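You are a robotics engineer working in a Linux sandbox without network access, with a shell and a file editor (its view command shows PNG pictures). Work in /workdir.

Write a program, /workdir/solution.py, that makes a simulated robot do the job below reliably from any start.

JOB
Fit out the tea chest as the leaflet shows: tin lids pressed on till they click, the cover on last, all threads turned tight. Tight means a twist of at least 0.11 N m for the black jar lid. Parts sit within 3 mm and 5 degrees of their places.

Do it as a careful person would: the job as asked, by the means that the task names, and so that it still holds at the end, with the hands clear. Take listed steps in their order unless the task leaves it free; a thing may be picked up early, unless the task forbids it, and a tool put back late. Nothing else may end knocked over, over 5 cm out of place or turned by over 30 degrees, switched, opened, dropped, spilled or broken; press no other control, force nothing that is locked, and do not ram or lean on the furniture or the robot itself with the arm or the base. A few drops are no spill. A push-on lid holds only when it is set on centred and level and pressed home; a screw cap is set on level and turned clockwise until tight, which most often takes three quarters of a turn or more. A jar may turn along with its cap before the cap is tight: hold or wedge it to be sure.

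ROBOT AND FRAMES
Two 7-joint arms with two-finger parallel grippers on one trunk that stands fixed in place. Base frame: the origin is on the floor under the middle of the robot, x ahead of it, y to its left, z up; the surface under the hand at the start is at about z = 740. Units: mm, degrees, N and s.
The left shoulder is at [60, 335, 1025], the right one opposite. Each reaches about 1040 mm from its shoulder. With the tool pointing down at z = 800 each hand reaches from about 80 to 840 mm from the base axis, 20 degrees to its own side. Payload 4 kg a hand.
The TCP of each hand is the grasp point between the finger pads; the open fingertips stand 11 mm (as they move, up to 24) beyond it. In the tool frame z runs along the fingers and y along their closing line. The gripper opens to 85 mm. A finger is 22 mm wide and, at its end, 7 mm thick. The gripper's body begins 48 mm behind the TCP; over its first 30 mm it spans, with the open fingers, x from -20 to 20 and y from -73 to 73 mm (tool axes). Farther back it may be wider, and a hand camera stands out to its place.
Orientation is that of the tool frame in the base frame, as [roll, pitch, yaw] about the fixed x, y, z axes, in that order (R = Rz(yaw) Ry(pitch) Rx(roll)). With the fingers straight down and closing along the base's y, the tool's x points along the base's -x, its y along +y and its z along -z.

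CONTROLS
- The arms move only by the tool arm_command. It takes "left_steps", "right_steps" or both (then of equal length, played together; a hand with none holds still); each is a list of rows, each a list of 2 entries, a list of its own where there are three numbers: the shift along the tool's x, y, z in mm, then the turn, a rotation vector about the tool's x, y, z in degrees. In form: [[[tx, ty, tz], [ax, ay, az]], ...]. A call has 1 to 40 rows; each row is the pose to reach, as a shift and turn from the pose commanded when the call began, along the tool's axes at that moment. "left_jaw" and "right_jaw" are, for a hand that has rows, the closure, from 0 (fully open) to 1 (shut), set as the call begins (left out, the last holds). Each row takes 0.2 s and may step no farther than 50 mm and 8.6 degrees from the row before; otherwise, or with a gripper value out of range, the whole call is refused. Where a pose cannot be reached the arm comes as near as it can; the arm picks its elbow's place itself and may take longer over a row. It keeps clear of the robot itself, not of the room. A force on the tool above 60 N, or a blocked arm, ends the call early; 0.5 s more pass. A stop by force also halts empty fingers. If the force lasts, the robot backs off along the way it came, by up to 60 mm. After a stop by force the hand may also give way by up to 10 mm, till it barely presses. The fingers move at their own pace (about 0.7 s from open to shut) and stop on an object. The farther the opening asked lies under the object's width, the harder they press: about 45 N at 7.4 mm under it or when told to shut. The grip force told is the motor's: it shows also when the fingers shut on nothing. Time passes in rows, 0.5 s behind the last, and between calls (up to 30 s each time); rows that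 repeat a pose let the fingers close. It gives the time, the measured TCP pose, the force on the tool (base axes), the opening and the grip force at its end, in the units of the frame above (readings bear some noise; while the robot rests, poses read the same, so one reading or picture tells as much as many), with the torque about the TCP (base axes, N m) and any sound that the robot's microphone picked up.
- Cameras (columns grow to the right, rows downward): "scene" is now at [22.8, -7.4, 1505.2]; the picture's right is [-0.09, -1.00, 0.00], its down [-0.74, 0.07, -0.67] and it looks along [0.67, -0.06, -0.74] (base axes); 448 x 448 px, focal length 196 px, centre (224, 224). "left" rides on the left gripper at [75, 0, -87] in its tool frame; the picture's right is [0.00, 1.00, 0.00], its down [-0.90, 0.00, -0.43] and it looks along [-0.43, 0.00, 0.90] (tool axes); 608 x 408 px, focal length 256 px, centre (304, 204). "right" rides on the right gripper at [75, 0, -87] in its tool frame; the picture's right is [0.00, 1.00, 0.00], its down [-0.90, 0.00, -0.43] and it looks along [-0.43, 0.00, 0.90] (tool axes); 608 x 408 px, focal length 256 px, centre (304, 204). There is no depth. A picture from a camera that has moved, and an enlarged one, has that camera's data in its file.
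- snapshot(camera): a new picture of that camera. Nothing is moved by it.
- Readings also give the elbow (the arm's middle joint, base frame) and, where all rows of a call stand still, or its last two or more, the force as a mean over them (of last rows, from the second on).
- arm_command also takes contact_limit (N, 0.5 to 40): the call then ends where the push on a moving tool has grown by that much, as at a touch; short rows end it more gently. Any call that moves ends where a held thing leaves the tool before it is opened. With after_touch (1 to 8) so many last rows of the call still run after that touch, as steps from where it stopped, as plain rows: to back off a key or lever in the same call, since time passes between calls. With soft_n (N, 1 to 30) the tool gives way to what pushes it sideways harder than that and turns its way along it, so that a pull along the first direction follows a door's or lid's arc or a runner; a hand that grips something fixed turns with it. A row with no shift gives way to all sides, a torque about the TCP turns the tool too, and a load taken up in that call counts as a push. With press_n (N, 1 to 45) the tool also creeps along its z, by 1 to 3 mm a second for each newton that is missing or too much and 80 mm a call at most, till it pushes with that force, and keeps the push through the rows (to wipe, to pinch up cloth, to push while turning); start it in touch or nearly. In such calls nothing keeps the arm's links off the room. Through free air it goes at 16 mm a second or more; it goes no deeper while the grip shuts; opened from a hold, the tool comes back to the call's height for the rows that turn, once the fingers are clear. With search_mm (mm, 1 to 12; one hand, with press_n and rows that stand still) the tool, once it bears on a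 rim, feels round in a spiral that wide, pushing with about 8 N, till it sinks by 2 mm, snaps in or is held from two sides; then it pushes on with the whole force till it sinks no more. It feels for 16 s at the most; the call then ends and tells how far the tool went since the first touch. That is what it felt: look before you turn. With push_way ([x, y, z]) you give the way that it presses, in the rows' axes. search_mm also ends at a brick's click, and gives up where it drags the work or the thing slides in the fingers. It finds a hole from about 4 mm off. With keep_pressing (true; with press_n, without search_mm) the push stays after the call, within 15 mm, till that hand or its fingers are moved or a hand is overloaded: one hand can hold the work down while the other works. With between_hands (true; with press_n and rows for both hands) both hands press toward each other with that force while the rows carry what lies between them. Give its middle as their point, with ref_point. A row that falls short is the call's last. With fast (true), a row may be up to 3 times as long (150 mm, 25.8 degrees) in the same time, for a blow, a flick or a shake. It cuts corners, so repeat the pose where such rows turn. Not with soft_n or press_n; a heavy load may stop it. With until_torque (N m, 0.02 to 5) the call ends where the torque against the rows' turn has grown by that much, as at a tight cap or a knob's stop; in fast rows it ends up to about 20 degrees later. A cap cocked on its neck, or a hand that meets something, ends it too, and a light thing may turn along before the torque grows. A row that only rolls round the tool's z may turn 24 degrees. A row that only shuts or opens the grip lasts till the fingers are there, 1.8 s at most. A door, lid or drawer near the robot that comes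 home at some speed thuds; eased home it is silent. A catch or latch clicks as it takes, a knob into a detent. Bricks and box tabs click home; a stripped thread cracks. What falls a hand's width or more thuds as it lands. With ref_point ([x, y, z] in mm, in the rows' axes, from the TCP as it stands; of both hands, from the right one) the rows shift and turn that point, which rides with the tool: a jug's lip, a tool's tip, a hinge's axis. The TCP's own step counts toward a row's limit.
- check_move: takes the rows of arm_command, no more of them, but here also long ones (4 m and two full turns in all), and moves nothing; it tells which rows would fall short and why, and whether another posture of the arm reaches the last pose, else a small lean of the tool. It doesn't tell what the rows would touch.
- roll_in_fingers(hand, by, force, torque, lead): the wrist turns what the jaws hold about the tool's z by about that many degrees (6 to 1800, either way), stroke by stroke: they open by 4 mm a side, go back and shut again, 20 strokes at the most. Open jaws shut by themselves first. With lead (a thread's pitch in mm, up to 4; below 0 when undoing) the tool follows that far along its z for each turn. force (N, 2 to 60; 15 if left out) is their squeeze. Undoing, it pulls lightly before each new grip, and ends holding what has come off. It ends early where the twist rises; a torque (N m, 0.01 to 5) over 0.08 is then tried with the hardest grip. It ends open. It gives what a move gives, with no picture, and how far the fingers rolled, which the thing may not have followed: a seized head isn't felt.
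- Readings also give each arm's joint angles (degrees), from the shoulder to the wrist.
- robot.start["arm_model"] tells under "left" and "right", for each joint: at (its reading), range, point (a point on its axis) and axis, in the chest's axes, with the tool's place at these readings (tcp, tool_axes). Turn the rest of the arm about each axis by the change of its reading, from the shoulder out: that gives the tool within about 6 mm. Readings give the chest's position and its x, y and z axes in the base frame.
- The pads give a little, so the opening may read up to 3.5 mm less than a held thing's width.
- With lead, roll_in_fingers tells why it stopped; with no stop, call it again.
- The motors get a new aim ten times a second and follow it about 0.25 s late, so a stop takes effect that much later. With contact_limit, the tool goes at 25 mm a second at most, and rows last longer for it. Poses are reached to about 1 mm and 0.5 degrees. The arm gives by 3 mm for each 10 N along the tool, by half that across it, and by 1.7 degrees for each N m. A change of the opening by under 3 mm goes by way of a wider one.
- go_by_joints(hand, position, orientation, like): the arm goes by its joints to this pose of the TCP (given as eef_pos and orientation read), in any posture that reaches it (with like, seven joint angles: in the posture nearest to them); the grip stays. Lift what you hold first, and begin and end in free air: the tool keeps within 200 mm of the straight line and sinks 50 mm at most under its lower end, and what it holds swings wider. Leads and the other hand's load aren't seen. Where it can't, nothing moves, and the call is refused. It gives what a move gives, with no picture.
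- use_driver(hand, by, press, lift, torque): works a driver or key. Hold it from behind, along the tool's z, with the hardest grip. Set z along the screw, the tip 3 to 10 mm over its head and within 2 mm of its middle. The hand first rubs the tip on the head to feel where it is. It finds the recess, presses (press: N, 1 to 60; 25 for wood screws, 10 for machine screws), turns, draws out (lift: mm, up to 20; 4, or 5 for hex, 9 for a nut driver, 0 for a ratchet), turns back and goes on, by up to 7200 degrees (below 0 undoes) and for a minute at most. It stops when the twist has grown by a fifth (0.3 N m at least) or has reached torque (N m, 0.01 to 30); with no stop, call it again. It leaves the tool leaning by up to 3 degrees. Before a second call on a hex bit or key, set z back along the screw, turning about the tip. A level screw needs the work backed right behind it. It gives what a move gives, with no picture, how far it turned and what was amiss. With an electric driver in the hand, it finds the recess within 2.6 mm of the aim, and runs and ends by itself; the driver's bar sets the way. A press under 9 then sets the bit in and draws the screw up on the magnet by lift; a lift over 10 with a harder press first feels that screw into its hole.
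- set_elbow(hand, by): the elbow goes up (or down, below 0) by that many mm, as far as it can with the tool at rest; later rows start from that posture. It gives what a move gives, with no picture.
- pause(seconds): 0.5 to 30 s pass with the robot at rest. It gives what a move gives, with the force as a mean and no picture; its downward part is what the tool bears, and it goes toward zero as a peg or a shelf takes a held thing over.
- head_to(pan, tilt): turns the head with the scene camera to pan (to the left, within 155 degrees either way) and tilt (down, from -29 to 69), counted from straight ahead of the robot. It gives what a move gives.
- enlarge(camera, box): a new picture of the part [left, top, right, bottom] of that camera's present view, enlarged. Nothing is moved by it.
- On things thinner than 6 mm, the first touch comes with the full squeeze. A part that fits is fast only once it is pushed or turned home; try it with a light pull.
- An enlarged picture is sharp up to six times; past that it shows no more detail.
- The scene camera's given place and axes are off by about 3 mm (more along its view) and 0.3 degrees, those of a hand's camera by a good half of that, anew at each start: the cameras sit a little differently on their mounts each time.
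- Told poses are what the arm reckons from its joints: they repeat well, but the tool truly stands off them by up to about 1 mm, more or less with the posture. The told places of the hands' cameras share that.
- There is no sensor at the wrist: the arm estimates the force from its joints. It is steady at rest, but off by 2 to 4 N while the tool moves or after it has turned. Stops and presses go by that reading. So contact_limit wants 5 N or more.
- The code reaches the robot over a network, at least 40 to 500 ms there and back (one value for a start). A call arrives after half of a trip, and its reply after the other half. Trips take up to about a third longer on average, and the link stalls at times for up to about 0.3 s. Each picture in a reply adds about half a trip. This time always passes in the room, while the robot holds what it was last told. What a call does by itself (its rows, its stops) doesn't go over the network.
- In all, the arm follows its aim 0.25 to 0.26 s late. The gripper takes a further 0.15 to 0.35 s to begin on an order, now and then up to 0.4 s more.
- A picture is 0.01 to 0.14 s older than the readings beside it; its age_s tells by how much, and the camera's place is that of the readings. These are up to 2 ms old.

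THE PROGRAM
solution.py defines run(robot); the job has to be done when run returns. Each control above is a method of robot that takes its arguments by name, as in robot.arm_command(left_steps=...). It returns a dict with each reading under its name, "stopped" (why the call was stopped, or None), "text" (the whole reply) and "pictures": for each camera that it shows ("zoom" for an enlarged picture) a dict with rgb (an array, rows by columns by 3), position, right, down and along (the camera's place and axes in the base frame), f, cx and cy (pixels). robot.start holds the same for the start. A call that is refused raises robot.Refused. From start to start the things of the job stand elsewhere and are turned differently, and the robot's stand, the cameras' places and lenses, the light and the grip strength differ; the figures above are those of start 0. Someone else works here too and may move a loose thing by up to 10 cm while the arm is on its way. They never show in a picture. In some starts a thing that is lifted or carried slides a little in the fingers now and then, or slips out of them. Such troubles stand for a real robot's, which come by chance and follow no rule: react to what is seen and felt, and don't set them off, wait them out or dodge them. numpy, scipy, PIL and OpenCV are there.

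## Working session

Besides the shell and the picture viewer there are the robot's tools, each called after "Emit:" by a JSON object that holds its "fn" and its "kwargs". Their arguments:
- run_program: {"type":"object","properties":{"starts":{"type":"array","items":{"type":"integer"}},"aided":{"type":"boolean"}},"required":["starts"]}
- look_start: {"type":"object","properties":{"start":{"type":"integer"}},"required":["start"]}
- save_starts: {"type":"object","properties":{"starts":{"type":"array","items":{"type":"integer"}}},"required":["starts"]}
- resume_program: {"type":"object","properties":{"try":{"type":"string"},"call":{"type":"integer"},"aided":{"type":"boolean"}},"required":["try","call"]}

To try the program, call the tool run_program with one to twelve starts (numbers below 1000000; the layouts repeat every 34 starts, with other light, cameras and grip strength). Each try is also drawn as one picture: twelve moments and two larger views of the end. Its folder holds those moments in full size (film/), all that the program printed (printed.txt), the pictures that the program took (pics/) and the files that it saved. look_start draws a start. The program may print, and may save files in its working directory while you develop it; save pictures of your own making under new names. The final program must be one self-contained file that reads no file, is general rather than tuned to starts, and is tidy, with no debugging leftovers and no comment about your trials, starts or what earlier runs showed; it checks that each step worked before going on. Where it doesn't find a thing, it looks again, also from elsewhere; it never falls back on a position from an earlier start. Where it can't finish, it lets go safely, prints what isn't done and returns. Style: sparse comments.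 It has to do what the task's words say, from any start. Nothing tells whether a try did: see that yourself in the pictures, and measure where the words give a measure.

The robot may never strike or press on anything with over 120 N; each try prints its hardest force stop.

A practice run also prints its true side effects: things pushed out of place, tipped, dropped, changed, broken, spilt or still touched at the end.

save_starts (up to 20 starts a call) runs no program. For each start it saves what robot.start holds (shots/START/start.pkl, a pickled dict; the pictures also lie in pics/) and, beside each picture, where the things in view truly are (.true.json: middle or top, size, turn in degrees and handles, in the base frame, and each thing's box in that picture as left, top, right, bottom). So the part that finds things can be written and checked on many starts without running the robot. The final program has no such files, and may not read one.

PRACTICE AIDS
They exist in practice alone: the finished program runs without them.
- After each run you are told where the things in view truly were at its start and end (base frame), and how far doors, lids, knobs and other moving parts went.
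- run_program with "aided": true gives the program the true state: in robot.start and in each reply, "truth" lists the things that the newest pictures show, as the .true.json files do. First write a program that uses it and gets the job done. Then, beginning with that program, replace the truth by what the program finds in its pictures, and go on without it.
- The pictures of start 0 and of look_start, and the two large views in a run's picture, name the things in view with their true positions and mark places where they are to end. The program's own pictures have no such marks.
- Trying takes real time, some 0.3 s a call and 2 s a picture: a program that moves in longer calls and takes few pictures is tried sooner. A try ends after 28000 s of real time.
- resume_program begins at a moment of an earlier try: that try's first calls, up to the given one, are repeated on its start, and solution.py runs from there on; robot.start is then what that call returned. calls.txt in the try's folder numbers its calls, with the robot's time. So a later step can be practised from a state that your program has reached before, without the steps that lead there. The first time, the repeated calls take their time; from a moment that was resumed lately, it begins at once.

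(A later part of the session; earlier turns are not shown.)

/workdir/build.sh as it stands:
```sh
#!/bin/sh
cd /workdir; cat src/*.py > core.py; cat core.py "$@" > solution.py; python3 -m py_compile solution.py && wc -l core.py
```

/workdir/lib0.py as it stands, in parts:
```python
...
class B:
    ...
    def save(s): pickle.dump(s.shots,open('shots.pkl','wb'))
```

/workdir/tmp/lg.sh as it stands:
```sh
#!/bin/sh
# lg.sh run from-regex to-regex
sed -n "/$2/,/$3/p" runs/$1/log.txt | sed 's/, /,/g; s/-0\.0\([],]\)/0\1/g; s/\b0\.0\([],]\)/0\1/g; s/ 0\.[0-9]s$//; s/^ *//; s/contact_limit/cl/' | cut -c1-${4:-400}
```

Emit:
{"fn": "run_program", "kwargs": {"starts": [20,21,22,23,24,25,26]}}

```text
start 20: the program ran to its end; ended at 1175 s after 625 calls; force stops 0; side effects: none; picture: runs/037_start20/film.png
truly, at the start (base frame, mm): tea chest middle [472.0, 54.0, 764.0], turned -143.0 degrees; long divider middle [615.0, 302.0, 767.0], turned -75.0 degrees; short divider middle [574.0, 291.0, 767.0], turned -75.0 degrees; short divider middle [534.0, 280.0, 767.0], turned -75.0 degrees; green tea tin middle [449.0, -398.0, 770.0], turned 159.0 degrees; red tea tin middle [470.0, -188.0, 770.0], turned 17.0 degrees; blue tea tin middle [755.0, -449.0, 770.0], turned -48.0 degrees; yellow tea tin middle [552.0, -450.0, 770.0], turned 45.0 degrees; honey jar middle [744.0, -237.0, 770.0], turned 177.0 degrees; drip cup middle [741.0, 369.0, 765.0], turned 83.0 degrees; strainer basket middle [450.0, 349.0, 762.0], turned 90.0 degrees; chest cover middle [838.0, 171.0, 774.0], turned 170.0 degrees; green tin lid middle [663.0, -120.0, 747.0], turned -115.0 degrees; red tin lid middle [646.0, -534.0, 747.0], turned 119.0 degrees; blue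 tin lid middle [562.0, -331.0, 747.0], turned 62.0 degrees; yellow tin lid middle [653.0, -378.0, 747.0], turned -169.0 degrees
truly, at the end (base frame, mm): tea chest middle [473.0, 54.0, 764.0], turned -144.0 degrees; long divider middle [472.0, 54.0, 769.0], turned -144.0 degrees; short divider middle [447.0, 35.0, 769.0], turned -54.0 degrees; short divider middle [498.0, 72.0, 769.0], turned -54.0 degrees; green tea tin middle [404.0, 42.0, 780.0], turned 35.0 degrees; red tea tin middle [455.0, 79.0, 780.0], turned 37.0 degrees; blue tea tin middle [505.0, 115.0, 780.0], turned 39.0 degrees; yellow tea tin middle [441.0, -8.0, 780.0], turned 35.0 degrees; honey jar middle [491.0, 29.0, 780.0], turned 36.0 degrees; drip cup middle [541.0, 66.0, 775.0], turned 92.0 degrees; strainer basket middle [541.0, 65.0, 790.0], turned 66.0 degrees; chest cover middle [473.0, 54.0, 814.0], turned -144.0 degrees; green tin lid middle [404.0, 42.0, 808.0], turned -131.0 degrees; red tin lid middle [455.0, 79.0, 808.0], turned 125.0 degrees; blue tin lid middle [505.0, 115.0, 808.0], turned 68.0 degrees; yellow tin lid middle [441.0, -8.0, 808.0], turned -163.0 degrees
Trouble with the honey jar: the honey jar was not found.
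Trouble with the honey jar: the honey jar was not found.
Trouble with the honey jar: the right arm did not get through (stopped in row 13 (right hand): the held thing left the tool; the commanded pose is now the measured one).
Trouble with the yellow tin: the yellow tin was not found.
Trouble with the red tin: the right arm did not get through (stopped in row 8 (right hand): the held thing left the tool; the commanded pose is now the measured one).
Trouble with the green tin: the right arm did not get through (stopped in row 17 (right hand): the held thing left the tool; the commanded pose is now the measured one).

start 21: the program ran to its end; ended at 634 s after 399 calls; force stops 0; side effects: none; picture: runs/037_start21/film.png
truly, at the start (base frame, mm): tea chest middle [515.0, 137.0, 764.0], turned 39.0 degrees; long divider middle [700.0, 360.0, 767.0], turned -100.0 degrees; short divider middle [658.0, 367.0, 767.0], turned -100.0 degrees; short divider middle [617.0, 374.0, 767.0], turned -100.0 degrees; green tea tin middle [777.0, -77.0, 770.0], turned 86.0 degrees; red tea tin middle [402.0, -288.0, 770.0], turned 29.0 degrees; blue tea tin middle [479.0, -87.0, 770.0], turned -47.0 degrees; yellow tea tin middle [696.0, 131.0, 770.0], turned 39.0 degrees; honey jar middle [806.0, 64.0, 770.0], turned -116.0 degrees; drip cup middle [452.0, 517.0, 765.0], turned 178.0 degrees; strainer basket middle [726.0, 526.0, 762.0], turned 50.0 degrees; chest cover middle [877.0, 319.0, 774.0], turned -136.0 degrees; green tin lid middle [713.0, -258.0, 747.0], turned 38.0 degrees; red tin lid middle [572.0, -121.0, 747.0], turned -151.0 degrees; blue tin lid middle [782.0, -373.0, 747.0], turned -90.0 degrees; yellow tin lid middle [668.0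, -124.0, 747.0], turned -151.0 degrees
truly, at the end (base frame, mm): tea chest middle [515.0, 137.0, 764.0], turned 39.0 degrees; long divider middle [515.0, 138.0, 769.0], turned -141.0 degrees; short divider middle [490.0, 118.0, 769.0], turned -51.0 degrees; short divider middle [540.0, 157.0, 769.0], turned -51.0 degrees; green tea tin middle [449.0, 123.0, 780.0], turned 38.0 degrees; red tea tin middle [496.0, 161.0, 780.0], turned 40.0 degrees; blue tea tin middle [544.0, 201.0, 780.0], turned 38.0 degrees; yellow tea tin middle [487.0, 73.0, 780.0], turned 40.0 degrees; honey jar middle [534.0, 113.0, 780.0], turned 39.0 degrees; drip cup middle [583.0, 153.0, 775.0], turned 97.0 degrees; strainer basket middle [583.0, 152.0, 790.0], turned 44.0 degrees; chest cover middle [515.0, 137.0, 814.0], turned -141.0 degrees; green tin lid middle [449.0, 123.0, 808.0], turned 32.0 degrees; red tin lid middle [496.0, 161.0, 808.0], turned -157.0 degrees; blue tin lid middle [544.0, 201.0, 808.0], turned -36.0 degrees; yellow tin lid middle [487.0, 73.0, 808.0], turned -142.0 degrees

start 22: the program ran to its end; ended at 937 s after 499 calls; force stops 0; side effects: pressed on partition with the arm or base; picture: runs/037_start22/film.png
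truly, at the start (base frame, mm): tea chest middle [476.0, 59.0, 764.0], turned 156.0 degrees; long divider middle [655.0, 268.0, 767.0], turned -90.0 degrees; short divider middle [613.0, 269.0, 767.0], turned -90.0 degrees; short divider middle [571.0, 269.0, 767.0], turned -90.0 degrees; green tea tin middle [565.0, -271.0, 770.0], turned -98.0 degrees; red tea tin middle [396.0, -378.0, 770.0], turned -24.0 degrees; blue tea tin middle [614.0, -108.0, 770.0], turned 48.0 degrees; yellow tea tin middle [856.0, -453.0, 770.0], turned 131.0 degrees; honey jar middle [637.0, -387.0, 770.0], turned 178.0 degrees; drip cup middle [727.0, 423.0, 765.0], turned 10.0 degrees; strainer basket middle [390.0, 302.0, 762.0], turned 103.0 degrees; chest cover middle [829.0, 176.0, 774.0], turned 142.0 degrees; green tin lid middle [426.0, -202.0, 747.0], turned -39.0 degrees; red tin lid middle [515.0, -388.0, 747.0], turned -91.0 degrees; blue tin lid middle [717.0, -210.0, 747.0], turned 60.0 degrees; yellow tin lid middle [665.0, -507.0, 747.0], turned -60.0 degrees
truly, at the end (base frame, mm): tea chest middle [476.0, 59.0, 764.0], turned 155.0 degrees; long divider middle [476.0, 58.0, 769.0], turned -25.0 degrees; short divider middle [448.0, 72.0, 769.0], turned -115.0 degrees; short divider middle [505.0, 45.0, 769.0], turned -115.0 degrees; green tea tin middle [520.0, 6.0, 780.0], turned 154.0 degrees; red tea tin middle [463.0, 30.0, 780.0], turned 154.0 degrees; blue tea tin middle [409.0, 58.0, 780.0], turned 154.0 degrees; yellow tea tin middle [546.0, 61.0, 780.0], turned 155.0 degrees; honey jar middle [490.0, 87.0, 780.0], turned 154.0 degrees; drip cup middle [434.0, 113.0, 775.0], turned 12.0 degrees; strainer basket middle [434.0, 113.0, 790.0], turned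 63.0 degrees; chest cover middle [477.0, 59.0, 814.0], turned 155.0 degrees; green tin lid middle [520.0, 6.0, 808.0], turned -34.0 degrees; red tin lid middle [463.0, 30.0, 808.0], turned -85.0 degrees; blue tin lid middle [409.0, 58.0, 808.0], turned 65.0 degrees; yellow tin lid middle [546.0, 61.0, 808.0], turned -56.0 degrees
Trouble with the green tin: the right arm did not get through (stopped in row 8 (right hand): the held thing left the tool; the commanded pose is now the measured one).
Trouble with the green tin: the fingers met something over the green tin.

start 23: the program ran to its end; ended at 675 s after 402 calls; force stops 0; side effects: none; picture: runs/037_start23/film.png
truly, at the start (base frame, mm): tea chest middle [616.0, -4.0, 764.0], turned -90.0 degrees; long divider middle [650.0, 242.0, 767.0], turned -98.0 degrees; short divider middle [608.0, 248.0, 767.0], turned -98.0 degrees; short divider middle [566.0, 253.0, 767.0], turned -98.0 degrees; green tea tin middle [651.0, -551.0, 770.0], turned -124.0 degrees; red tea tin middle [395.0, -65.0, 770.0], turned -115.0 degrees; blue tea tin middle [743.0, -70.0, 770.0], turned -152.0 degrees; yellow tea tin middle [445.0, 50.0, 770.0], turned 69.0 degrees; honey jar middle [729.0, -288.0, 770.0], turned -173.0 degrees; drip cup middle [646.0, 427.0, 765.0], turned 64.0 degrees; strainer basket middle [463.0, 388.0, 762.0], turned 56.0 degrees; chest cover middle [812.0, 215.0, 774.0], turned 116.0 degrees; green tin lid middle [728.0, -168.0, 747.0], turned -121.0 degrees; red tin lid middle [384.0, -189.0, 747.0], turned 7.0 degrees; blue tin lid middle [614.0, -296.0, 747.0], turned 27.0 degrees; yellow tin lid middle [428.0, -406.0, 747.0], turned -60.0 degrees
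truly, at the end (base frame, mm): tea chest middle [616.0, -4.0, 764.0], turned -91.0 degrees; long divider middle [616.0, -4.0, 769.0], turned -91.0 degrees; short divider middle [616.0, 27.0, 769.0], turned -1.0 degrees; short divider middle [615.0, -36.0, 769.0], turned 179.0 degrees; green tea tin middle [648.0, 58.0, 780.0], turned -90.0 degrees; blue tea tin middle [646.0, -67.0, 780.0], turned -91.0 degrees; yellow tea tin middle [586.0, 58.0, 780.0], turned -91.0 degrees; honey jar middle [584.0, -3.0, 780.0], turned -91.0 degrees; drip cup middle [583.0, -66.0, 775.0], turned 94.0 degrees; strainer basket middle [584.0, -66.0, 790.0], turned 10.0 degrees; chest cover middle [616.0, -5.0, 814.0], turned 89.0 degrees; green tin lid middle [648.0, 58.0, 808.0], turned -122.0 degrees; red tin lid middle [647.0, -3.0, 808.0], turned 7.0 degrees; blue tin lid middle [646.0, -67.0, 808.0], turned 26.0 degrees; yellow tin lid middle [586.0, 58.0, 808.0], turned -61.0 degrees; black jar lid middle [584.0, -3.0, 808.0], turned 127.0 degrees

start 24: the program ran to its end; ended at 746 s after 401 calls; force stops 0; side effects: none; picture: runs/037_start24/film.png
truly, at the start (base frame, mm): tea chest middle [558.0, -41.0, 764.0], turned 70.0 degrees; long divider middle [697.0, 220.0, 767.0], turned -92.0 degrees; short divider middle [655.0, 221.0, 767.0], turned -92.0 degrees; short divider middle [613.0, 223.0, 767.0], turned -92.0 degrees; green tea tin middle [660.0, -284.0, 770.0], turned -90.0 degrees; red tea tin middle [776.0, -158.0, 770.0], turned 76.0 degrees; blue tea tin middle [494.0, -339.0, 770.0], turned -171.0 degrees; yellow tea tin middle [726.0, -544.0, 770.0], turned 32.0 degrees; honey jar middle [785.0, -252.0, 770.0],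 turned -59.0 degrees; drip cup middle [518.0, 198.0, 765.0], turned -4.0 degrees; strainer basket middle [655.0, 445.0, 762.0], turned 117.0 degrees; chest cover middle [843.0, 182.0, 774.0], turned 65.0 degrees; green tin lid middle [764.0, -377.0, 747.0], turned -119.0 degrees; red tin lid middle [674.0, -358.0, 747.0], turned 118.0 degrees; blue tin lid middle [644.0, -503.0, 747.0], turned -12.0 degrees; yellow tin lid middle [539.0, -215.0, 747.0], turned -153.0 degrees
truly, at the end (base frame, mm): tea chest middle [558.0, -41.0, 764.0], turned 68.0 degrees; long divider middle [557.0, -40.0, 769.0], turned -112.0 degrees; short divider middle [569.0, -11.0, 769.0], turned -22.0 degrees; short divider middle [546.0, -69.0, 769.0], turned -22.0 degrees; green tea tin middle [505.0, -87.0, 780.0], turned 69.0 degrees; red tea tin middle [529.0, -29.0, 780.0], turned 66.0 degrees; blue tea tin middle [553.0, 29.0, 780.0], turned 68.0 degrees; yellow tea tin middle [563.0, -110.0, 780.0], turned 67.0 degrees; honey jar middle [586.0, -52.0, 780.0], turned 68.0 degrees; drip cup middle [610.0, 5.0, 775.0], turned 19.0 degrees; strainer basket middle [610.0, 5.0, 790.0], turned 96.0 degrees; chest cover middle [557.0, -40.0, 814.0], turned 68.0 degrees; green tin lid middle [505.0, -87.0, 808.0], turned -96.0 degrees; red tin lid middle [529.0, -29.0, 808.0], turned 110.0 degrees; blue tin lid middle [553.0, 29.0, 808.0], turned -4.0 degrees; yellow tin lid middle [563.0, -110.0, 808.0], turned -129.0 degrees

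start 25: the program ran to its end; ended at 720 s after 431 calls; force stops 0; side effects: none; picture: runs/037_start25/film.png
truly, at the start (base frame, mm): tea chest middle [585.0, 32.0, 764.0], turned -168.0 degrees; long divider middle [682.0, 231.0, 767.0], turned -116.0 degrees; short divider middle [644.0, 249.0, 767.0], turned -116.0 degrees; short divider middle [607.0, 268.0, 767.0], turned -116.0 degrees; green tea tin middle [654.0, -299.0, 770.0], turned 3.0 degrees; red tea tin middle [571.0, -242.0, 770.0], turned -93.0 degrees; blue tea tin middle [396.0, -316.0, 770.0], turned 80.0 degrees; yellow tea tin middle [573.0, -133.0, 770.0], turned 83.0 degrees; honey jar middle [698.0, -147.0, 770.0], turned 101.0 degrees; drip cup middle [772.0, 431.0, 765.0], turned 171.0 degrees; strainer basket middle [529.0, 409.0, 762.0], turned -8.0 degrees; chest cover middle [833.0, 195.0, 774.0], turned 87.0 degrees; green tin lid middle [475.0, -431.0, 747.0], turned 145.0 degrees; red tin lid middle [771.0, -519.0, 747.0], turned 123.0 degrees; blue tin lid middle [732.0, -419.0, 747.0], turned 161.0 degrees; yellow tin lid middle [754.0, -319.0, 747.0], turned 64.0 degrees
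truly, at the end (base frame, mm): tea chest middle [585.0, 32.0, 764.0], turned -168.0 degrees; long divider middle [585.0, 32.0, 769.0], turned -168.0 degrees; short divider middle [615.0, 39.0, 769.0], turned -78.0 degrees; short divider middle [554.0, 26.0, 769.0], turned -78.0 degrees; green tea tin middle [652.0, 15.0, 780.0], turned -168.0 degrees; blue tea tin middle [531.0, -10.0, 780.0], turned -169.0 degrees; yellow tea tin middle [638.0, 75.0, 780.0], turned -167.0 degrees; honey jar middle [578.0, 63.0, 780.0], turned -169.0 degrees; drip cup middle [518.0, 50.0, 775.0], turned -177.0 degrees; strainer basket middle [517.0, 50.0, 790.0], turned -11.0 degrees; chest cover middle [585.0, 32.0, 814.0], turned 12.0 degrees; green tin lid middle [652.0, 15.0, 808.0], turned 142.0 degrees; red tin lid middle [591.0, 1.0, 808.0], turned -162.0 degrees; blue tin lid middle [531.0, -10.0, 808.0], turned 126.0 degrees; yellow tin lid middle [638.0, 75.0, 808.0], turned 91.0 degrees; black jar lid middle [578.0, 63.0, 808.0], turned -93.0 degrees
Trouble with the blue lid: the blue lid was not found.

start 26: the program ran to its end; ended at 963 s after 510 calls; force stops 0; side effects: none; picture: runs/037_start26/film.png
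truly, at the start (base frame, mm): tea chest middle [605.0, 2.0, 764.0], turned -88.0 degrees; long divider middle [567.0, 278.0, 767.0], turned -101.0 degrees; short divider middle [525.0, 286.0, 767.0], turned -101.0 degrees; short divider middle [484.0, 294.0, 767.0], turned -101.0 degrees; green tea tin middle [653.0, -179.0, 770.0], turned 22.0 degrees; red tea tin middle [507.0, -250.0, 770.0], turned -90.0 degrees; blue tea tin middle [362.0, -305.0, 770.0], turned 31.0 degrees; yellow tea tin middle [459.0, -167.0, 770.0], turned -134.0 degrees; honey jar middle [745.0, -37.0, 770.0], turned -25.0 degrees; drip cup middle [740.0, 440.0, 765.0], turned -70.0 degrees; strainer basket middle [656.0, 436.0, 762.0], turned -9.0 degrees; chest cover middle [834.0, 168.0, 774.0], turned 29.0 degrees; green tin lid middle [505.0, -335.0, 747.0], turned 148.0 degrees; red tin lid middle [632.0, -370.0, 747.0], turned -105.0 degrees; blue tin lid middle [622.0, -287.0, 747.0], turned 115.0 degrees; yellow tin lid middle [447.0, -495.0, 747.0], turned 62.0 degrees
truly, at the end (base frame, mm): tea chest middle [605.0, 2.0, 764.0], turned -88.0 degrees; long divider middle [606.0, 2.0, 769.0], turned -88.0 degrees; short divider middle [604.0, 33.0, 769.0], turned 2.0 degrees; short divider middle [607.0, -29.0, 769.0], turned -178.0 degrees; green tea tin middle [634.0, 65.0, 780.0], turned -89.0 degrees; red tea tin middle [636.0, 4.0, 780.0], turned -84.0 degrees; blue tea tin middle [638.0, -59.0, 780.0], turned -87.0 degrees; yellow tea tin middle [572.0, 63.0, 780.0], turned -89.0 degrees; honey jar middle [575.0, 0.0, 780.0], turned -89.0 degrees; drip cup middle [577.0, -60.0, 775.0], turned -27.0 degrees; strainer basket middle [577.0, -61.0, 790.0], turned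 -22.0 degrees; chest cover middle [606.0, 2.0, 814.0], turned 92.0 degrees; green tin lid middle [634.0, 65.0, 808.0], turned 150.0 degrees; red tin lid middle [636.0, 4.0, 808.0], turned -100.0 degrees; blue tin lid middle [638.0, -59.0, 808.0], turned 117.0 degrees; yellow tin lid middle [572.0, 63.0, 808.0], turned 61.0 degrees
Trouble with the left short divider: the left arm did not get through (stopped in row 15 (left hand): the held thing left the tool; the commanded pose is now the measured one).
Trouble with the yellow tin: the left arm did not get through (stopped in row 8 (left hand): the held thing left the tool; the commanded pose is now the measured one).
```

View /workdir/runs/037_start22/film.png

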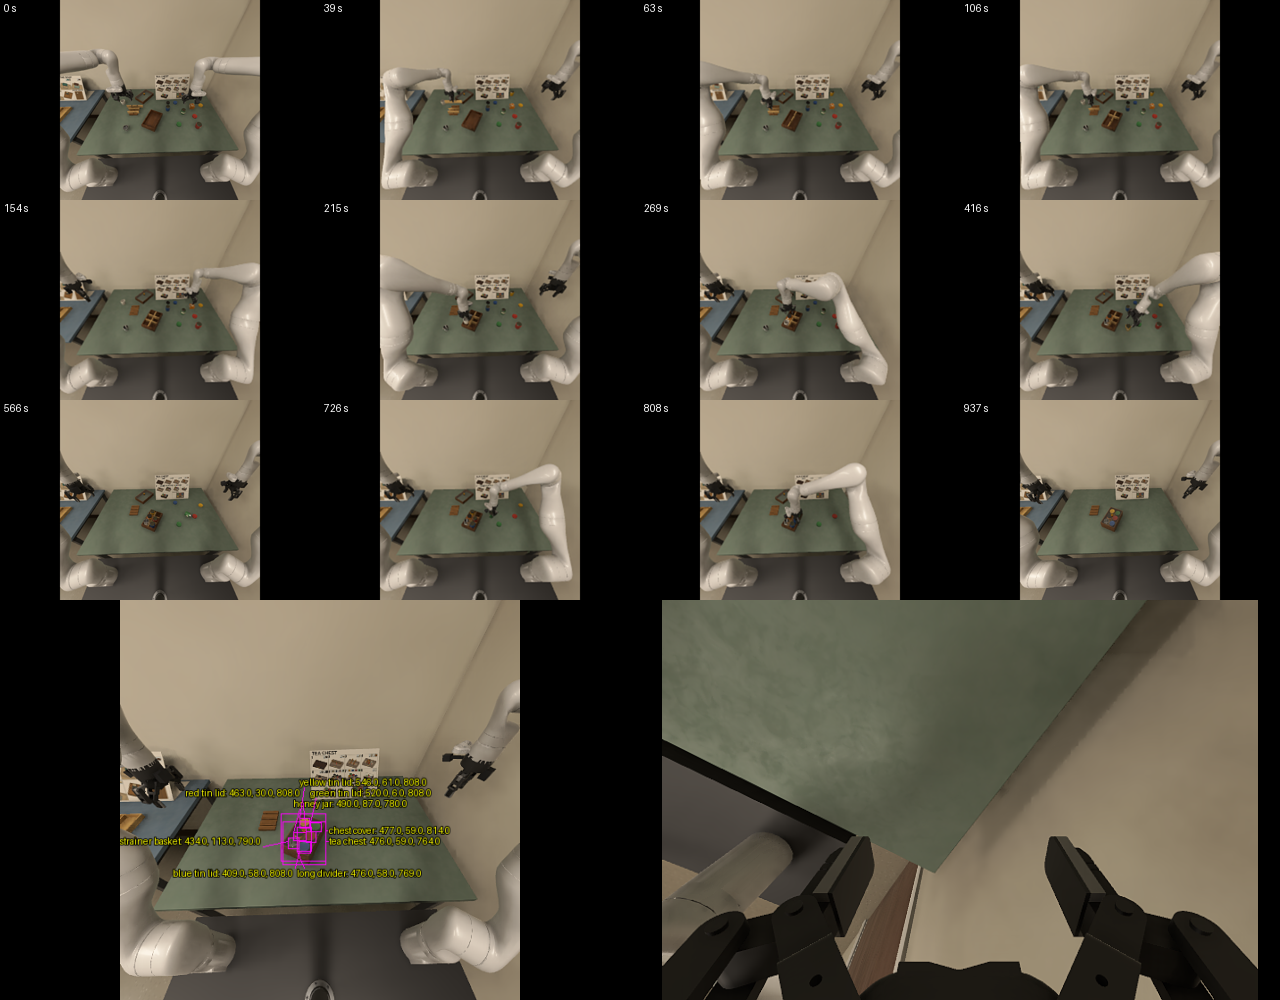

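```bash
cd /workdir; ls runs/037_start20/pics | grep png | head -24; grep -v -E "arm_command|snapshot|enlarge" runs/037_start22/calls.txt
```

```text
000_left.png
000_right.png
000_scene.png
002_zoom.png
005_zoom.png
006_scene.png
007_zoom.png
008_zoom.png
009_zoom.png
010_zoom.png
011_zoom.png
012_zoom.png
015_zoom.png
018_zoom.png
021_left.png
024_left.png
026_left.png
029_left.png
030_left.png
032_left.png
039_zoom.png
041_zoom.png
043_zoom.png
047_zoom.png
162 317.2 s roll_in_fingers
```

```bash
cd /workdir && python3 - <<'E'
from PIL import Image
fs=['015_zoom','018_zoom','011_zoom','008_zoom']
ims=[Image.open(f'runs/037_start20/pics/{f}.png') for f in fs]
m=Image.new('RGB',(1216,860))
for k,i in enumerate(ims): m.paste(i,((k%2)*608,(k//2)*410))
m.save('tmp/m.png')
E
./build.sh dev.py
```

```text
1931 core.py
```

View /workdir/tmp/m.png

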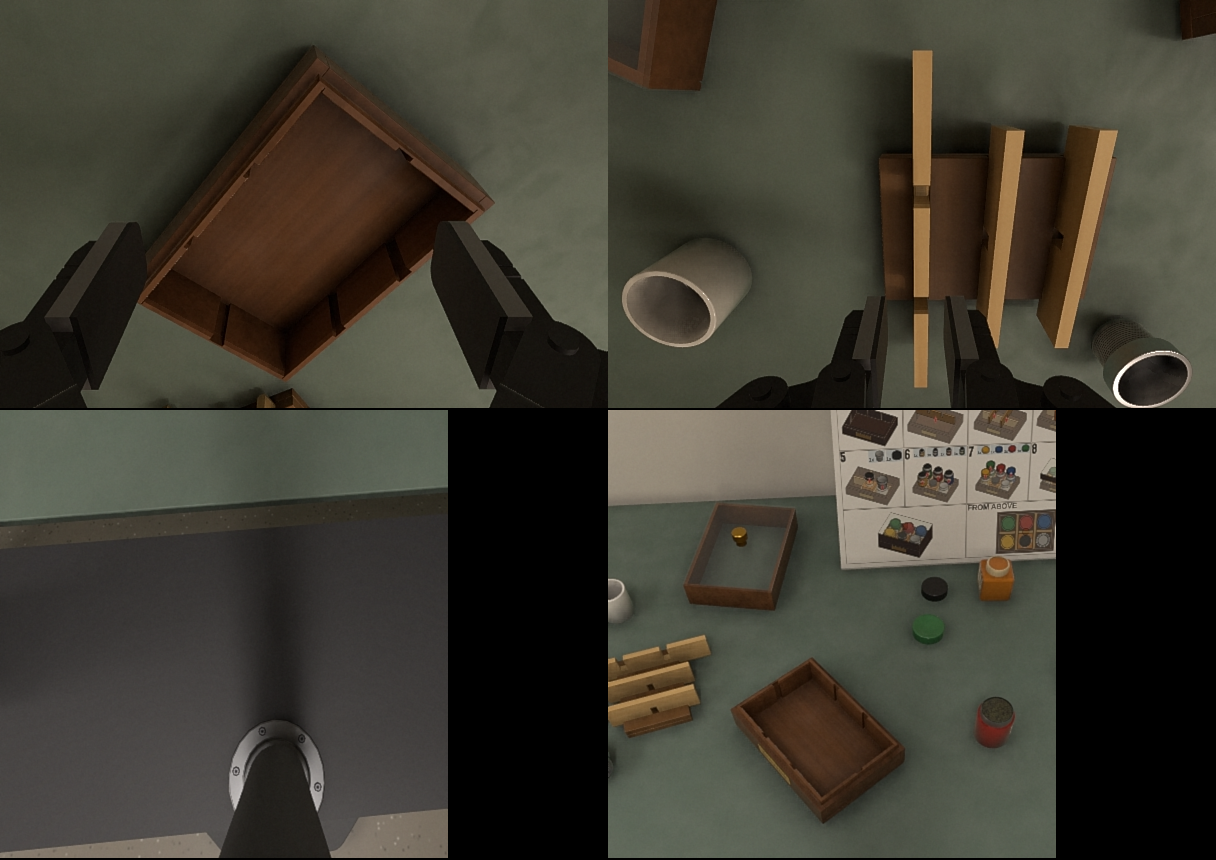

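Emit:
{"fn": "run_program", "kwargs": {"starts": [20,22,26], "aided": true}}

```text
start 20: the program ran to its end; ended at 764 s after 437 calls; force stops 0; side effects: none; picture: runs/038_start20/film.png
truly, at the start (base frame, mm): tea chest middle [472.0, 54.0, 764.0], turned -143.0 degrees; long divider middle [615.0, 302.0, 767.0], turned -75.0 degrees; short divider middle [574.0, 291.0, 767.0], turned -75.0 degrees; short divider middle [534.0, 280.0, 767.0], turned -75.0 degrees; green tea tin middle [449.0, -398.0, 770.0], turned 159.0 degrees; red tea tin middle [470.0, -188.0, 770.0], turned 17.0 degrees; blue tea tin middle [755.0, -449.0, 770.0], turned -48.0 degrees; yellow tea tin middle [552.0, -450.0, 770.0], turned 45.0 degrees; honey jar middle [744.0, -237.0, 770.0], turned 177.0 degrees; drip cup middle [741.0, 369.0, 765.0], turned 83.0 degrees; strainer basket middle [450.0, 349.0, 762.0], turned 90.0 degrees; chest cover middle [838.0, 171.0, 774.0], turned 170.0 degrees; green tin lid middle [663.0, -120.0, 747.0], turned -115.0 degrees; red tin lid middle [646.0, -534.0, 747.0], turned 119.0 degrees; blue tin lid middle [562.0, -331.0, 747.0], turned 62.0 degrees; yellow tin lid middle [653.0, -378.0, 747.0], turned -169.0 degrees
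truly, at the end (base frame, mm): tea chest middle [472.0, 54.0, 764.0], turned -144.0 degrees; long divider middle [472.0, 54.0, 769.0], turned -144.0 degrees; short divider middle [447.0, 36.0, 769.0], turned -54.0 degrees; short divider middle [498.0, 73.0, 769.0], turned -54.0 degrees; green tea tin middle [404.0, 43.0, 780.0], turned 37.0 degrees; red tea tin middle [453.0, 79.0, 780.0], turned 35.0 degrees; blue tea tin middle [505.0, 116.0, 780.0], turned 37.0 degrees; yellow tea tin middle [440.0, -8.0, 780.0], turned 37.0 degrees; honey jar middle [490.0, 29.0, 780.0], turned 35.0 degrees; drip cup middle [541.0, 65.0, 775.0], turned 88.0 degrees; strainer basket middle [541.0, 65.0, 790.0], turned 69.0 degrees; chest cover middle [472.0, 54.0, 814.0], turned -144.0 degrees; green tin lid middle [404.0, 43.0, 808.0], turned -109.0 degrees; red tin lid middle [453.0, 79.0, 808.0], turned 125.0 degrees; blue tin lid middle [505.0, 116.0, 808.0], turned 68.0 degrees; yellow tin lid middle [440.0, -8.0, 808.0], turned -163.0 degrees
Trouble with the honey jar: the honey jar was not found.
Trouble with the honey jar: the honey jar was not found.

start 22: the program ran to its end; ended at 852 s after 452 calls; force stops 0; side effects: none; picture: runs/038_start22/film.png
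truly, at the start (base frame, mm): tea chest middle [476.0, 59.0, 764.0], turned 156.0 degrees; long divider middle [655.0, 268.0, 767.0], turned -90.0 degrees; short divider middle [613.0, 269.0, 767.0], turned -90.0 degrees; short divider middle [571.0, 269.0, 767.0], turned -90.0 degrees; green tea tin middle [565.0, -271.0, 770.0], turned -98.0 degrees; red tea tin middle [396.0, -378.0, 770.0], turned -24.0 degrees; blue tea tin middle [614.0, -108.0, 770.0], turned 48.0 degrees; yellow tea tin middle [856.0, -453.0, 770.0], turned 131.0 degrees; honey jar middle [637.0, -387.0, 770.0], turned 178.0 degrees; drip cup middle [727.0, 423.0, 765.0], turned 10.0 degrees; strainer basket middle [390.0, 302.0, 762.0], turned 103.0 degrees; chest cover middle [829.0, 176.0, 774.0], turned 142.0 degrees; green tin lid middle [426.0, -202.0, 747.0], turned -39.0 degrees; red tin lid middle [515.0, -388.0, 747.0], turned -91.0 degrees; blue tin lid middle [717.0, -210.0, 747.0], turned 60.0 degrees; yellow tin lid middle [665.0, -507.0, 747.0], turned -60.0 degrees
truly, at the end (base frame, mm): tea chest middle [476.0, 59.0, 764.0], turned 155.0 degrees; long divider middle [476.0, 59.0, 769.0], turned -25.0 degrees; short divider middle [448.0, 72.0, 769.0], turned -115.0 degrees; short divider middle [505.0, 46.0, 769.0], turned -115.0 degrees; green tea tin middle [520.0, 5.0, 780.0], turned 156.0 degrees; red tea tin middle [465.0, 31.0, 780.0], turned 155.0 degrees; blue tea tin middle [408.0, 57.0, 780.0], turned 154.0 degrees; yellow tea tin middle [547.0, 61.0, 780.0], turned 155.0 degrees; honey jar middle [490.0, 87.0, 780.0], turned 155.0 degrees; drip cup middle [433.0, 113.0, 775.0], turned 15.0 degrees; strainer basket middle [433.0, 112.0, 790.0], turned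 63.0 degrees; chest cover middle [477.0, 58.0, 814.0], turned 155.0 degrees; green tin lid middle [520.0, 5.0, 808.0], turned -35.0 degrees; red tin lid middle [465.0, 31.0, 808.0], turned -85.0 degrees; blue tin lid middle [408.0, 57.0, 808.0], turned 80.0 degrees; yellow tin lid middle [547.0, 61.0, 808.0], turned -56.0 degrees
Trouble with the cover: the left arm did not get through (stopped in row 8 (left hand): the held thing left the tool; the commanded pose is now the measured one).

start 26: the program ran to its end; ended at 744 s after 404 calls; force stops 0; side effects: none; picture: runs/038_start26/film.png
truly, at the start (base frame, mm): tea chest middle [605.0, 2.0, 764.0], turned -88.0 degrees; long divider middle [567.0, 278.0, 767.0], turned -101.0 degrees; short divider middle [525.0, 286.0, 767.0], turned -101.0 degrees; short divider middle [484.0, 294.0, 767.0], turned -101.0 degrees; green tea tin middle [653.0, -179.0, 770.0], turned 22.0 degrees; red tea tin middle [507.0, -250.0, 770.0], turned -90.0 degrees; blue tea tin middle [362.0, -305.0, 770.0], turned 31.0 degrees; yellow tea tin middle [459.0, -167.0, 770.0], turned -134.0 degrees; honey jar middle [745.0, -37.0, 770.0], turned -25.0 degrees; drip cup middle [740.0, 440.0, 765.0], turned -70.0 degrees; strainer basket middle [656.0, 436.0, 762.0], turned -9.0 degrees; chest cover middle [834.0, 168.0, 774.0], turned 29.0 degrees; green tin lid middle [505.0, -335.0, 747.0], turned 148.0 degrees; red tin lid middle [632.0, -370.0, 747.0], turned -105.0 degrees; blue tin lid middle [622.0, -287.0, 747.0], turned 115.0 degrees; yellow tin lid middle [447.0, -495.0, 747.0], turned 62.0 degrees
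truly, at the end (base frame, mm): tea chest middle [605.0, 2.0, 764.0], turned -88.0 degrees; long divider middle [606.0, 2.0, 769.0], turned -88.0 degrees; short divider middle [604.0, 33.0, 769.0], turned 1.0 degrees; short divider middle [607.0, -30.0, 769.0], turned -178.0 degrees; green tea tin middle [634.0, 65.0, 780.0], turned -90.0 degrees; red tea tin middle [636.0, 2.0, 780.0], turned -84.0 degrees; blue tea tin middle [637.0, -60.0, 780.0], turned -87.0 degrees; yellow tea tin middle [572.0, 63.0, 780.0], turned -88.0 degrees; honey jar middle [575.0, 0.0, 780.0], turned -89.0 degrees; drip cup middle [576.0, -61.0, 775.0], turned -23.0 degrees; strainer basket middle [576.0, -61.0, 790.0], turned -29.0 degrees; chest cover middle [605.0, 2.0, 814.0], turned 92.0 degrees; green tin lid middle [634.0, 65.0, 808.0], turned 149.0 degrees; red tin lid middle [636.0, 2.0, 808.0], turned -103.0 degrees; blue tin lid middle [637.0, -60.0, 808.0], turned 121.0 degrees; yellow tin lid middle [572.0, 63.0, 808.0], turned 64.0 degrees
```

```bash
cd /workdir && grep -h -E "LABEL tea" runs/038*/log.txt; grep -E "red tin|TROUBLE" runs/038_start26/log.txt | cut -c1-170; tmp/lg.sh 038_start20 'CHECKPOINT honey jar call' 'LOWERED honey' 170 | grep -v -E "^  #|FOUND"; cat tmp/ts.py | head -40; cat tmp/show.py; cat tmp/yw.py
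```

```text
LABEL tea chest 37 1
LABEL tea chest 155 1
LABEL tea chest -88 1
CHECKPOINT red tin call 248
    fit110 p102 red tin d [0.02, 3.34, 0.4, -0.0, -0.0, -0.0] at [507.4, -249.9, 740.4] -0.0 share 0.89 n 186  0.1s
LABEL red tin -92 6
PLAN red tin 10.4 right 0
    fit111 p103 red tin d [-0.12, -0.16, 0.4, 0.0, 0.0, 0.0] at [507.3, -250.0, 740.4] -91.5 share 0.88 n 186  0.1s
    fit112 p104 red tin d [-0.14, -0.28, 0.49, 0.0, 0.0, 0.0] at [507.2, -250.0, 740.5] -91.5 share 0.94 n 186  0.1s
    fit113 p105 red tin d [-0.75, 0.31, 0.52, 0.0, 0.0, 0.0] at [507.7, -249.4, 740.5] -91.5 share 0.92 n 186  0.1s
    fit114 p105 red tin HELD d [0.17, 0.02, -0.46, -0.06, -0.17, -0.01] at [507.9, -249.5, 740.5] -91.5 share 0.93 n 186  0.1s
    fit115 p106 red tin HELD d [0.01, 0.01, -0.01, -0.01, -0.01, -0.01] at [507.3, -249.0, 829.1] -91.5 share 0.92 n 186  0.1s
    fit116 p107 red tin HELD d [0.03, 0.01, 0.01, -0.01, 0.08, -0.01] at [637.5, 2.5, 827.7] -88.4 share 0.88 n 186  0.1s
LOWERED red tin [-0.5  0.3  0.1 -0.1 -0.   0. ]
    fit120 p111 red tin d [-0.86, -0.6, 0.55, 0.0, -0.0, -0.0] at [636.0, 3.5, 750.6] -88.5 share 1.00 n 72  0.0s
RESULT red tin [-0.7 -0.4 -0.   0.  -0.   0. ]
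    fit162 p146 red tin d [-0.05, 0.3, 0.38, -0.0, 0.0, -0.0] at [636.4, 3.1, 750.4] -88.2 share 1.00 n 62  0.1s
CHECKPOINT honey jar call 88
#89 t138.2 l  18 {'jaw': 0.0} [480.5,530.8,1079.6] F [-1.2,-0.3,0.9] w 85.2 0.0 q [7,74,-3,84,18]
#90 t145.3 r  32 {'jaw': 0.0} [698.6,-289.6,876.1] F [-0.4,1.1,2.2] w 85.2 0.1 q [24,53,-20,75,-97]
fit35 p39 honey jar d [-1.3,7.28,-0.08,0,0,8.36] at [705.0,-239.3,739.9] 84.9 share 0.05 n 172 BAD
TROUBLE the honey jar was not found
#92 t146.5 r  1 {'jaw': 0.0} [698.6,-289.7,876.3] F [-0.5,1.4,2.3] w 85.2 0.0 q [24,53,-20,75,-97]
#93 t147.3 r  1  [698.6,-289.7,876.2] F [-0.2,1.8,2.3] w 85.2 0.0 q [24,53,-20,75,-97]
CHECKPOINT honey jar 1 call 93
#94 t151.2 r  16 {'jaw': 0.0} [480.1,-529.6,1080.2] F [1.6,1.9,3.8] w 85.2 0.0 q [35,74,-13,86,-85]
#102 t158.4 r  16 {'jaw': 0.0} [698.6,-290.0,874.3] F [1.5,0.5,2.8] w 85.2 0.1 q [24,53,-20,75,-98]
fit36 p47 honey jar d [-0.68,7.91,0.29,0,0,-7.38] at [704.6,-238.4,740.3] 69.0 share 0.08 n 172 BAD
TROUBLE the honey jar was not found
#104 t159.6 r  1 {'jaw': 0.0} [698.5,-290.3,874.5] F [1.2,0.3,2.7] w 85.2 0.0 q [24,53,-20,75,-98]
#105 t160.4 r  1  [698.5,-290.3,874.4] F [1.3,0.3,3.0] w 85.2 0.1 q [24,53,-20,75,-98]
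CHECKPOINT honey jar 2 call 105
#106 t164.3 r  16 {'jaw': 0.0} [480.1,-530.4,1080.2] F [3.5,1.2,1.3] w 85.2 0.1 q [34,74,-12,86,-85]
#114 t171.3 r  15 {'jaw': 0.0} [687.2,-285.1,905.4] F [0.7,1.1,3.9] w 85.2 0.1 q [27,54,-21,78,-112]
#117 t181.0 r  38 {'jaw': 0.0} [706.3,-199.0,906.2] F [1.6,-1.1,2.5] w 85.2 0.0 q [-23,41,19,83,115]
#120 t188.1 r  21 {'jaw': 0.0} [792.3,-221.8,906.8] F [1.7,1.7,3.9] w 85.2 0.1 q [-2,43,0,65,6]
fit37 p56 honey jar d [0,0,0,0,0,0] at [745.2,-237.2,740.3] -3.3 share 0.98 n 176 
EXAMINED honey jar [ 712. -240.] 4 0.91 742 (array([ 745.3,-237.2, 770.8]),0)
#123 t225.1 r  21 {'jaw': 0.0} [732.2,-287.2,876.6] F [0.4,1.4,2.2] w 85.2 0.1 q [20,39,-17,82,-101]
fit38 p61 honey jar d [0.03,0.37,-0.26,0,0,-0.04] at [745.3,-236.8,739.7] -3.3 share 0.99 n 172 
LABEL honey jar 87 3
#125 t230.2 r  19 {'jaw': 0.0} [796.6,-236.8,876.6] F [1.4,1.0,4.4] w 85.2 0.0 q [1,45,0,61,-8]
fit39 p62 honey jar d [0.06,0.09,0.32,0,0,0.22] at [745.3,-236.9,740.3] -3.1 share 0.98 n 174 
LABEL honey jar 177 2
#127 t236.7 r  27 {'jaw': 0.0} [695.7,-224.2,875.7] F [1.3,0.7,2.7] w 85.2 0.1 q [-32,50,27,77,142]
fit40 p63 honey jar d [-0.22,-0.43,0.4,0,0,-0.04] at [745.0,-237.3,740.4] -3.1 share 0.99 n 172 
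LABEL honey jar 177 1
PLAN honey jar 11.1 right 0
#129 t241.4 r  16 {'jaw': 0.25} [744.7,-236.3,865.3] F [2.4,2.8,2.3] w 64.0 0.2 q [-17,31,16,84,74]
fit41 p64 honey jar d [0.23,-0.71,0.57,0,0,-0.44] at [745.0,-236.6,740.6] 176.5 share 0.97 n 174 
#131 t243.2 r  4  [745.0,-237.2,834.5] F [1.1,0.7,2.5] w 64.0 0.1 q [-17,34,16,80,73]
#132 t245.6 r  9 {'cl': 8} [745.0,-237.4,800.7] F [0.9,-0.2,2.2] w 64.0 0.0 q [-16,37,16,76,73]
fit42 p65 honey jar d [0.19,-0.31,0.23,0,0,0.35] at [744.8,-236.5,740.2] 176.8 share 0.97 n 171 
#134 t247.3 r  1 {'jaw': 0.53} [745.2,-236.9,801.6] F [-0.6,0.1,3.2] w 50.0 26.0 q [-17,37,16,76,73]
fit43 p66 honey jar d [-0.81,-0.03,0.26,0,0,-0.19] at [745.6,-236.7,740.3] 176.6 share 0.89 n 171 
fit44 p66 honey jar HELD d [0.11,0,-0.26,-0.01,-0.14,-0.01] at [745.6,-236.8,740.3] 176.6 share 0.86 n 176 
fit45 p66 honey jar HELD d [0.11,0,-0.26,-0.01,-0.14,-0.01] at [745.6,-236.8,740.3] 176.6 share 0.86 n 176 
#136 t249.9 r  8  [745.0,-236.6,890.1] F [0.5,0.1,-1.6] w 50.0 25.8 q [-17,28,15,88,74]
fit46 p67 honey jar HELD d [0.15,0,-0.13,-0.01,0.15,-0.03] at [745.5,-236.4,828.7] 176.7 share 0.88 n 176 
#138 t255.6 r  24  [492.8,29.1,888.2] F [0.8,-0.2,-2.0] w 50.0 26.2 q [13,74,-9,64,-86]
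fit47 p68 honey jar HELD d [0.04,-0.02,0,0.01,-0.01,-0.02] at [493.6,28.8,826.6] 36.5 share 0.86 n 176 
fit48 p68 honey jar HELD d [0.04,-0.02,0,0.01,-0.01,-0.02] at [493.6,28.8,826.6] 36.5 share 0.86 n 176 
fit49 p69 tea chest d [0.92,0.68,-0.12,0,0,-0.23] at [473.4,54.3,739.9] 36.4 share 0.74 n 469 
#141 t258.0 r  5  [491.3,28.9,859.0] F [0.4,1.1,-0.3] w 50.0 26.0 q [12,77,-9,60,-86]
fit50 p70 tea chest d [-0.11,-0.05,-0.08,0,0,0] at [473.3,54.2,739.9] 36.4 share 0.76 n 484 
#143 t259.5 r  2  [492.7,29.4,853.6] F [0.5,1.2,-0.2] w 50.0 26.4 q [12,77,-10,59,-85]
#144 t263.9 r  19 {'cl': 8} [492.1,29.4,811.7] F [-0.2,-0.3,-0.5] w 50.0 25.6 q [12,79,-11,54,-85] TOUCH
LOWERED honey jar [ 0.3  0.2  0.2  0.1  0.1 -0.2]
"""offline first survey of all runs"""
import os; os.environ['OMP_NUM_THREADS']='1'
from show import *
import core,re
from multiprocessing import Pool
def truth(n):
    T={}
    for s in (n%34,n%34+34):
        for f in glob.glob(f'/workdir/shots/{s}/**/*.true.json',recursive=True):
            j=json.load(open(f)); j=j['things'] if isinstance(j,dict) else j
            for t in j: T[t['name'],tuple(t.get('centre',t.get('middle',())))]=t
    return list(T.values())
def tname(n):
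    w=n.split()
    return {'strainer':'strainer basket','cover':'chest cover'}.get(n) or ('short divider' if 'short' in n else f'{w[0]} tea tin' if w[-1]=='tin' else f'{w[0]} tin lid' if w[-1]=='lid' and len(w)==2 else n)
class R:
    def __init__(s,d): s.d=d; s.i=-1; s.start=d['start']
    def nxt(s):
        s.i+=1
        while s.d['pics'][s.i]['cam']!='scene': s.i+=1
        return picture(s.d,s.i)
    def snapshot(s,camera): return dict(pictures={camera:s.nxt()})
    def enlarge(s,camera,box): return dict(pictures=dict(zoom=s.nxt()))
def bench(r):
    d=load(r); b=Bench(R(d)); b.rat=[]; core.note=lambda *w: b.rat.append(w); b.S=b.survey(); return b
def one(r):
    try: b=bench(r)
    except Exception as e: return r+' ERR '+repr(e),{}
    T=truth(int(r.split('start')[1])); out=[]; E={}
    for t in (b.chest,*b.parts):
        c=[x for x in T if x['name']==tname(t.name)]
        if t.pose is None: out.append(t.name+' MISSING'); continue
        if not c: continue
        e=min(norm(np.subtract(x['centre'][:2],t.pose[:2,3])) for x in c)
        k=[w[3] for w in b.rat if norm(w[1]-t.pose[:2,3])<1]; E[t.name]=(e,k[0])
        if e>13: out.append(f'{t.name} {e:.0f} {k}')
    return (r+' '+'; '.join(out) if out else ''),E
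if __name__=='__main__':
    runs={}
    for r in sorted(os.listdir('/workdir/runs')):
"""show.py run fitno... : draws the fits (start red, result green)"""
import sys,pickle,glob,json; sys.path.insert(0,'/workdir')
from core import *
def load(run):
    d=pickle.load(open(f'/workdir/runs/{run}/dev.pkl','rb'))
    files=sorted((f for f in glob.glob(f'/workdir/runs/{run}/pics/*.png') if not f.split('/')[-1].startswith('000_')),key=lambda f:int(f.split('/')[-1].split('_')[0]))
    d['files']=files[-len(d['pics']):]; return d
lb=lambda B:[(p,[Block(**b) for b in bs]) for p,bs in B]
def picture(d,i): return dict(d['pics'][i],rgb=cv2.imread(d['files'][i])[...,::-1])
def view(d,f):
    v=View(picture(d,f['idx']),f['cam']); v.tool=f['tool']; v.hand=[(p,bs[:-1]+[Block(20,40,-80,-54)]) for p,bs in lb(f['hand'])]; return v
_c,_p=kit(); SH={t.name:t.shape for t in (_c,*_p)}
def members(f): return [(p,SH[n] if h else replace(SH[n],hull=())) for p,n,h in f.get('members') or [(np.eye(4),f['name'],1)]]
def draw(v,shape,poses,bodies,text=''):
    im=np.ascontiguousarray((255*(v.rgb/max(120,np.percentile(v.rgb,99.5))).clip(0,1)**.75).astype(np.uint8))
    for pose,col in poses:
        P=apply(pose,group_model(shape if isinstance(shape,list) else [(np.eye(4),shape)],apply(inv(pose),v.eye))[0])
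        for p in v.project(P[v.sees(P,bodies)]): cv2.circle(im,tuple(int(x) for x in np.rint(p*8)),8,col,-1,cv2.LINE_AA,3)
    cv2.putText(im,text,(4,16),0,.55,(255,255,0),1); return im
def sheet(ims,cols=3,scale=1):
    ims=[cv2.resize(i,(608,408)) for i in ims]; cols=min(cols,len(ims))
    while len(ims)%cols: ims.append(ims[0]*0)
    im=np.vstack([np.hstack(ims[i:i+cols]) for i in range(0,len(ims),cols)])
    cv2.imwrite('/workdir/tmp/m.png',cv2.resize(im,None,fx=scale,fy=scale,interpolation=cv2.INTER_AREA)[...,::-1])
if __name__=='__main__':
    ims=[]
    for a in sys.argv[1:]:
        if 'start' in a: d=load(a); continue
        f=d['fits'][int(a)]; ims.append(draw(view(d,f),members(f),[(f['pose'],(255,0,0)),(f['out'],(0,255,0))],lb(f['bodies']),f"{a} {f['name']} {f['share']:.2f}"))
    sheet(ims,3,1 if len(ims)<3 else .8)
import sys,pickle,re,numpy as np
w=lambda a:(a+180)%360-180
for r in sys.argv[1:]:
    d=pickle.load(open(r+'/dev.pkl','rb')); calls=d['calls']; cp=sorted((c['n'],k) for k,c in d['cp'].items())
    lab={m[1]:int(m[2]) for m in re.finditer(r'LABEL (\w+) tin (-?\d+) (\d+)',open(r+'/log.txt').read())}
    out={};chest=None;pre={}
    for n,(_,kw,rep) in enumerate(calls,1):
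        if not isinstance(rep,dict): continue
        T={t['name']:t for t in rep.get('truth') or []}
        if 'tea chest' in T: chest=T['tea chest']
        for c in ('yellow','blue','red','green'):
            t=T.get(c+' tea tin')
            if not t: continue
            if abs(t['centre'][2]-770)<1.1: pre[c]=t['yaw']
            if abs(t['centre'][2]-780)<1.1 and 'tea chest' in T:
                e=int(w(t['yaw']-chest['yaw'])); L=out.setdefault(c,[])
                stage=[k for m,k in cp if m<n][-1]
                if not L or abs(L[-1][1]-e)>1: L.append((stage,e))
    print(r[5:],' | '.join(f"{c[0]} lab{int(w(pre.get(c,0)-lab.get(c,0)))} "+' '.join(f"{'' if i==0 else s+':'}{e}" for i,(s,e) in enumerate(L)) for c,L in out.items()))
```

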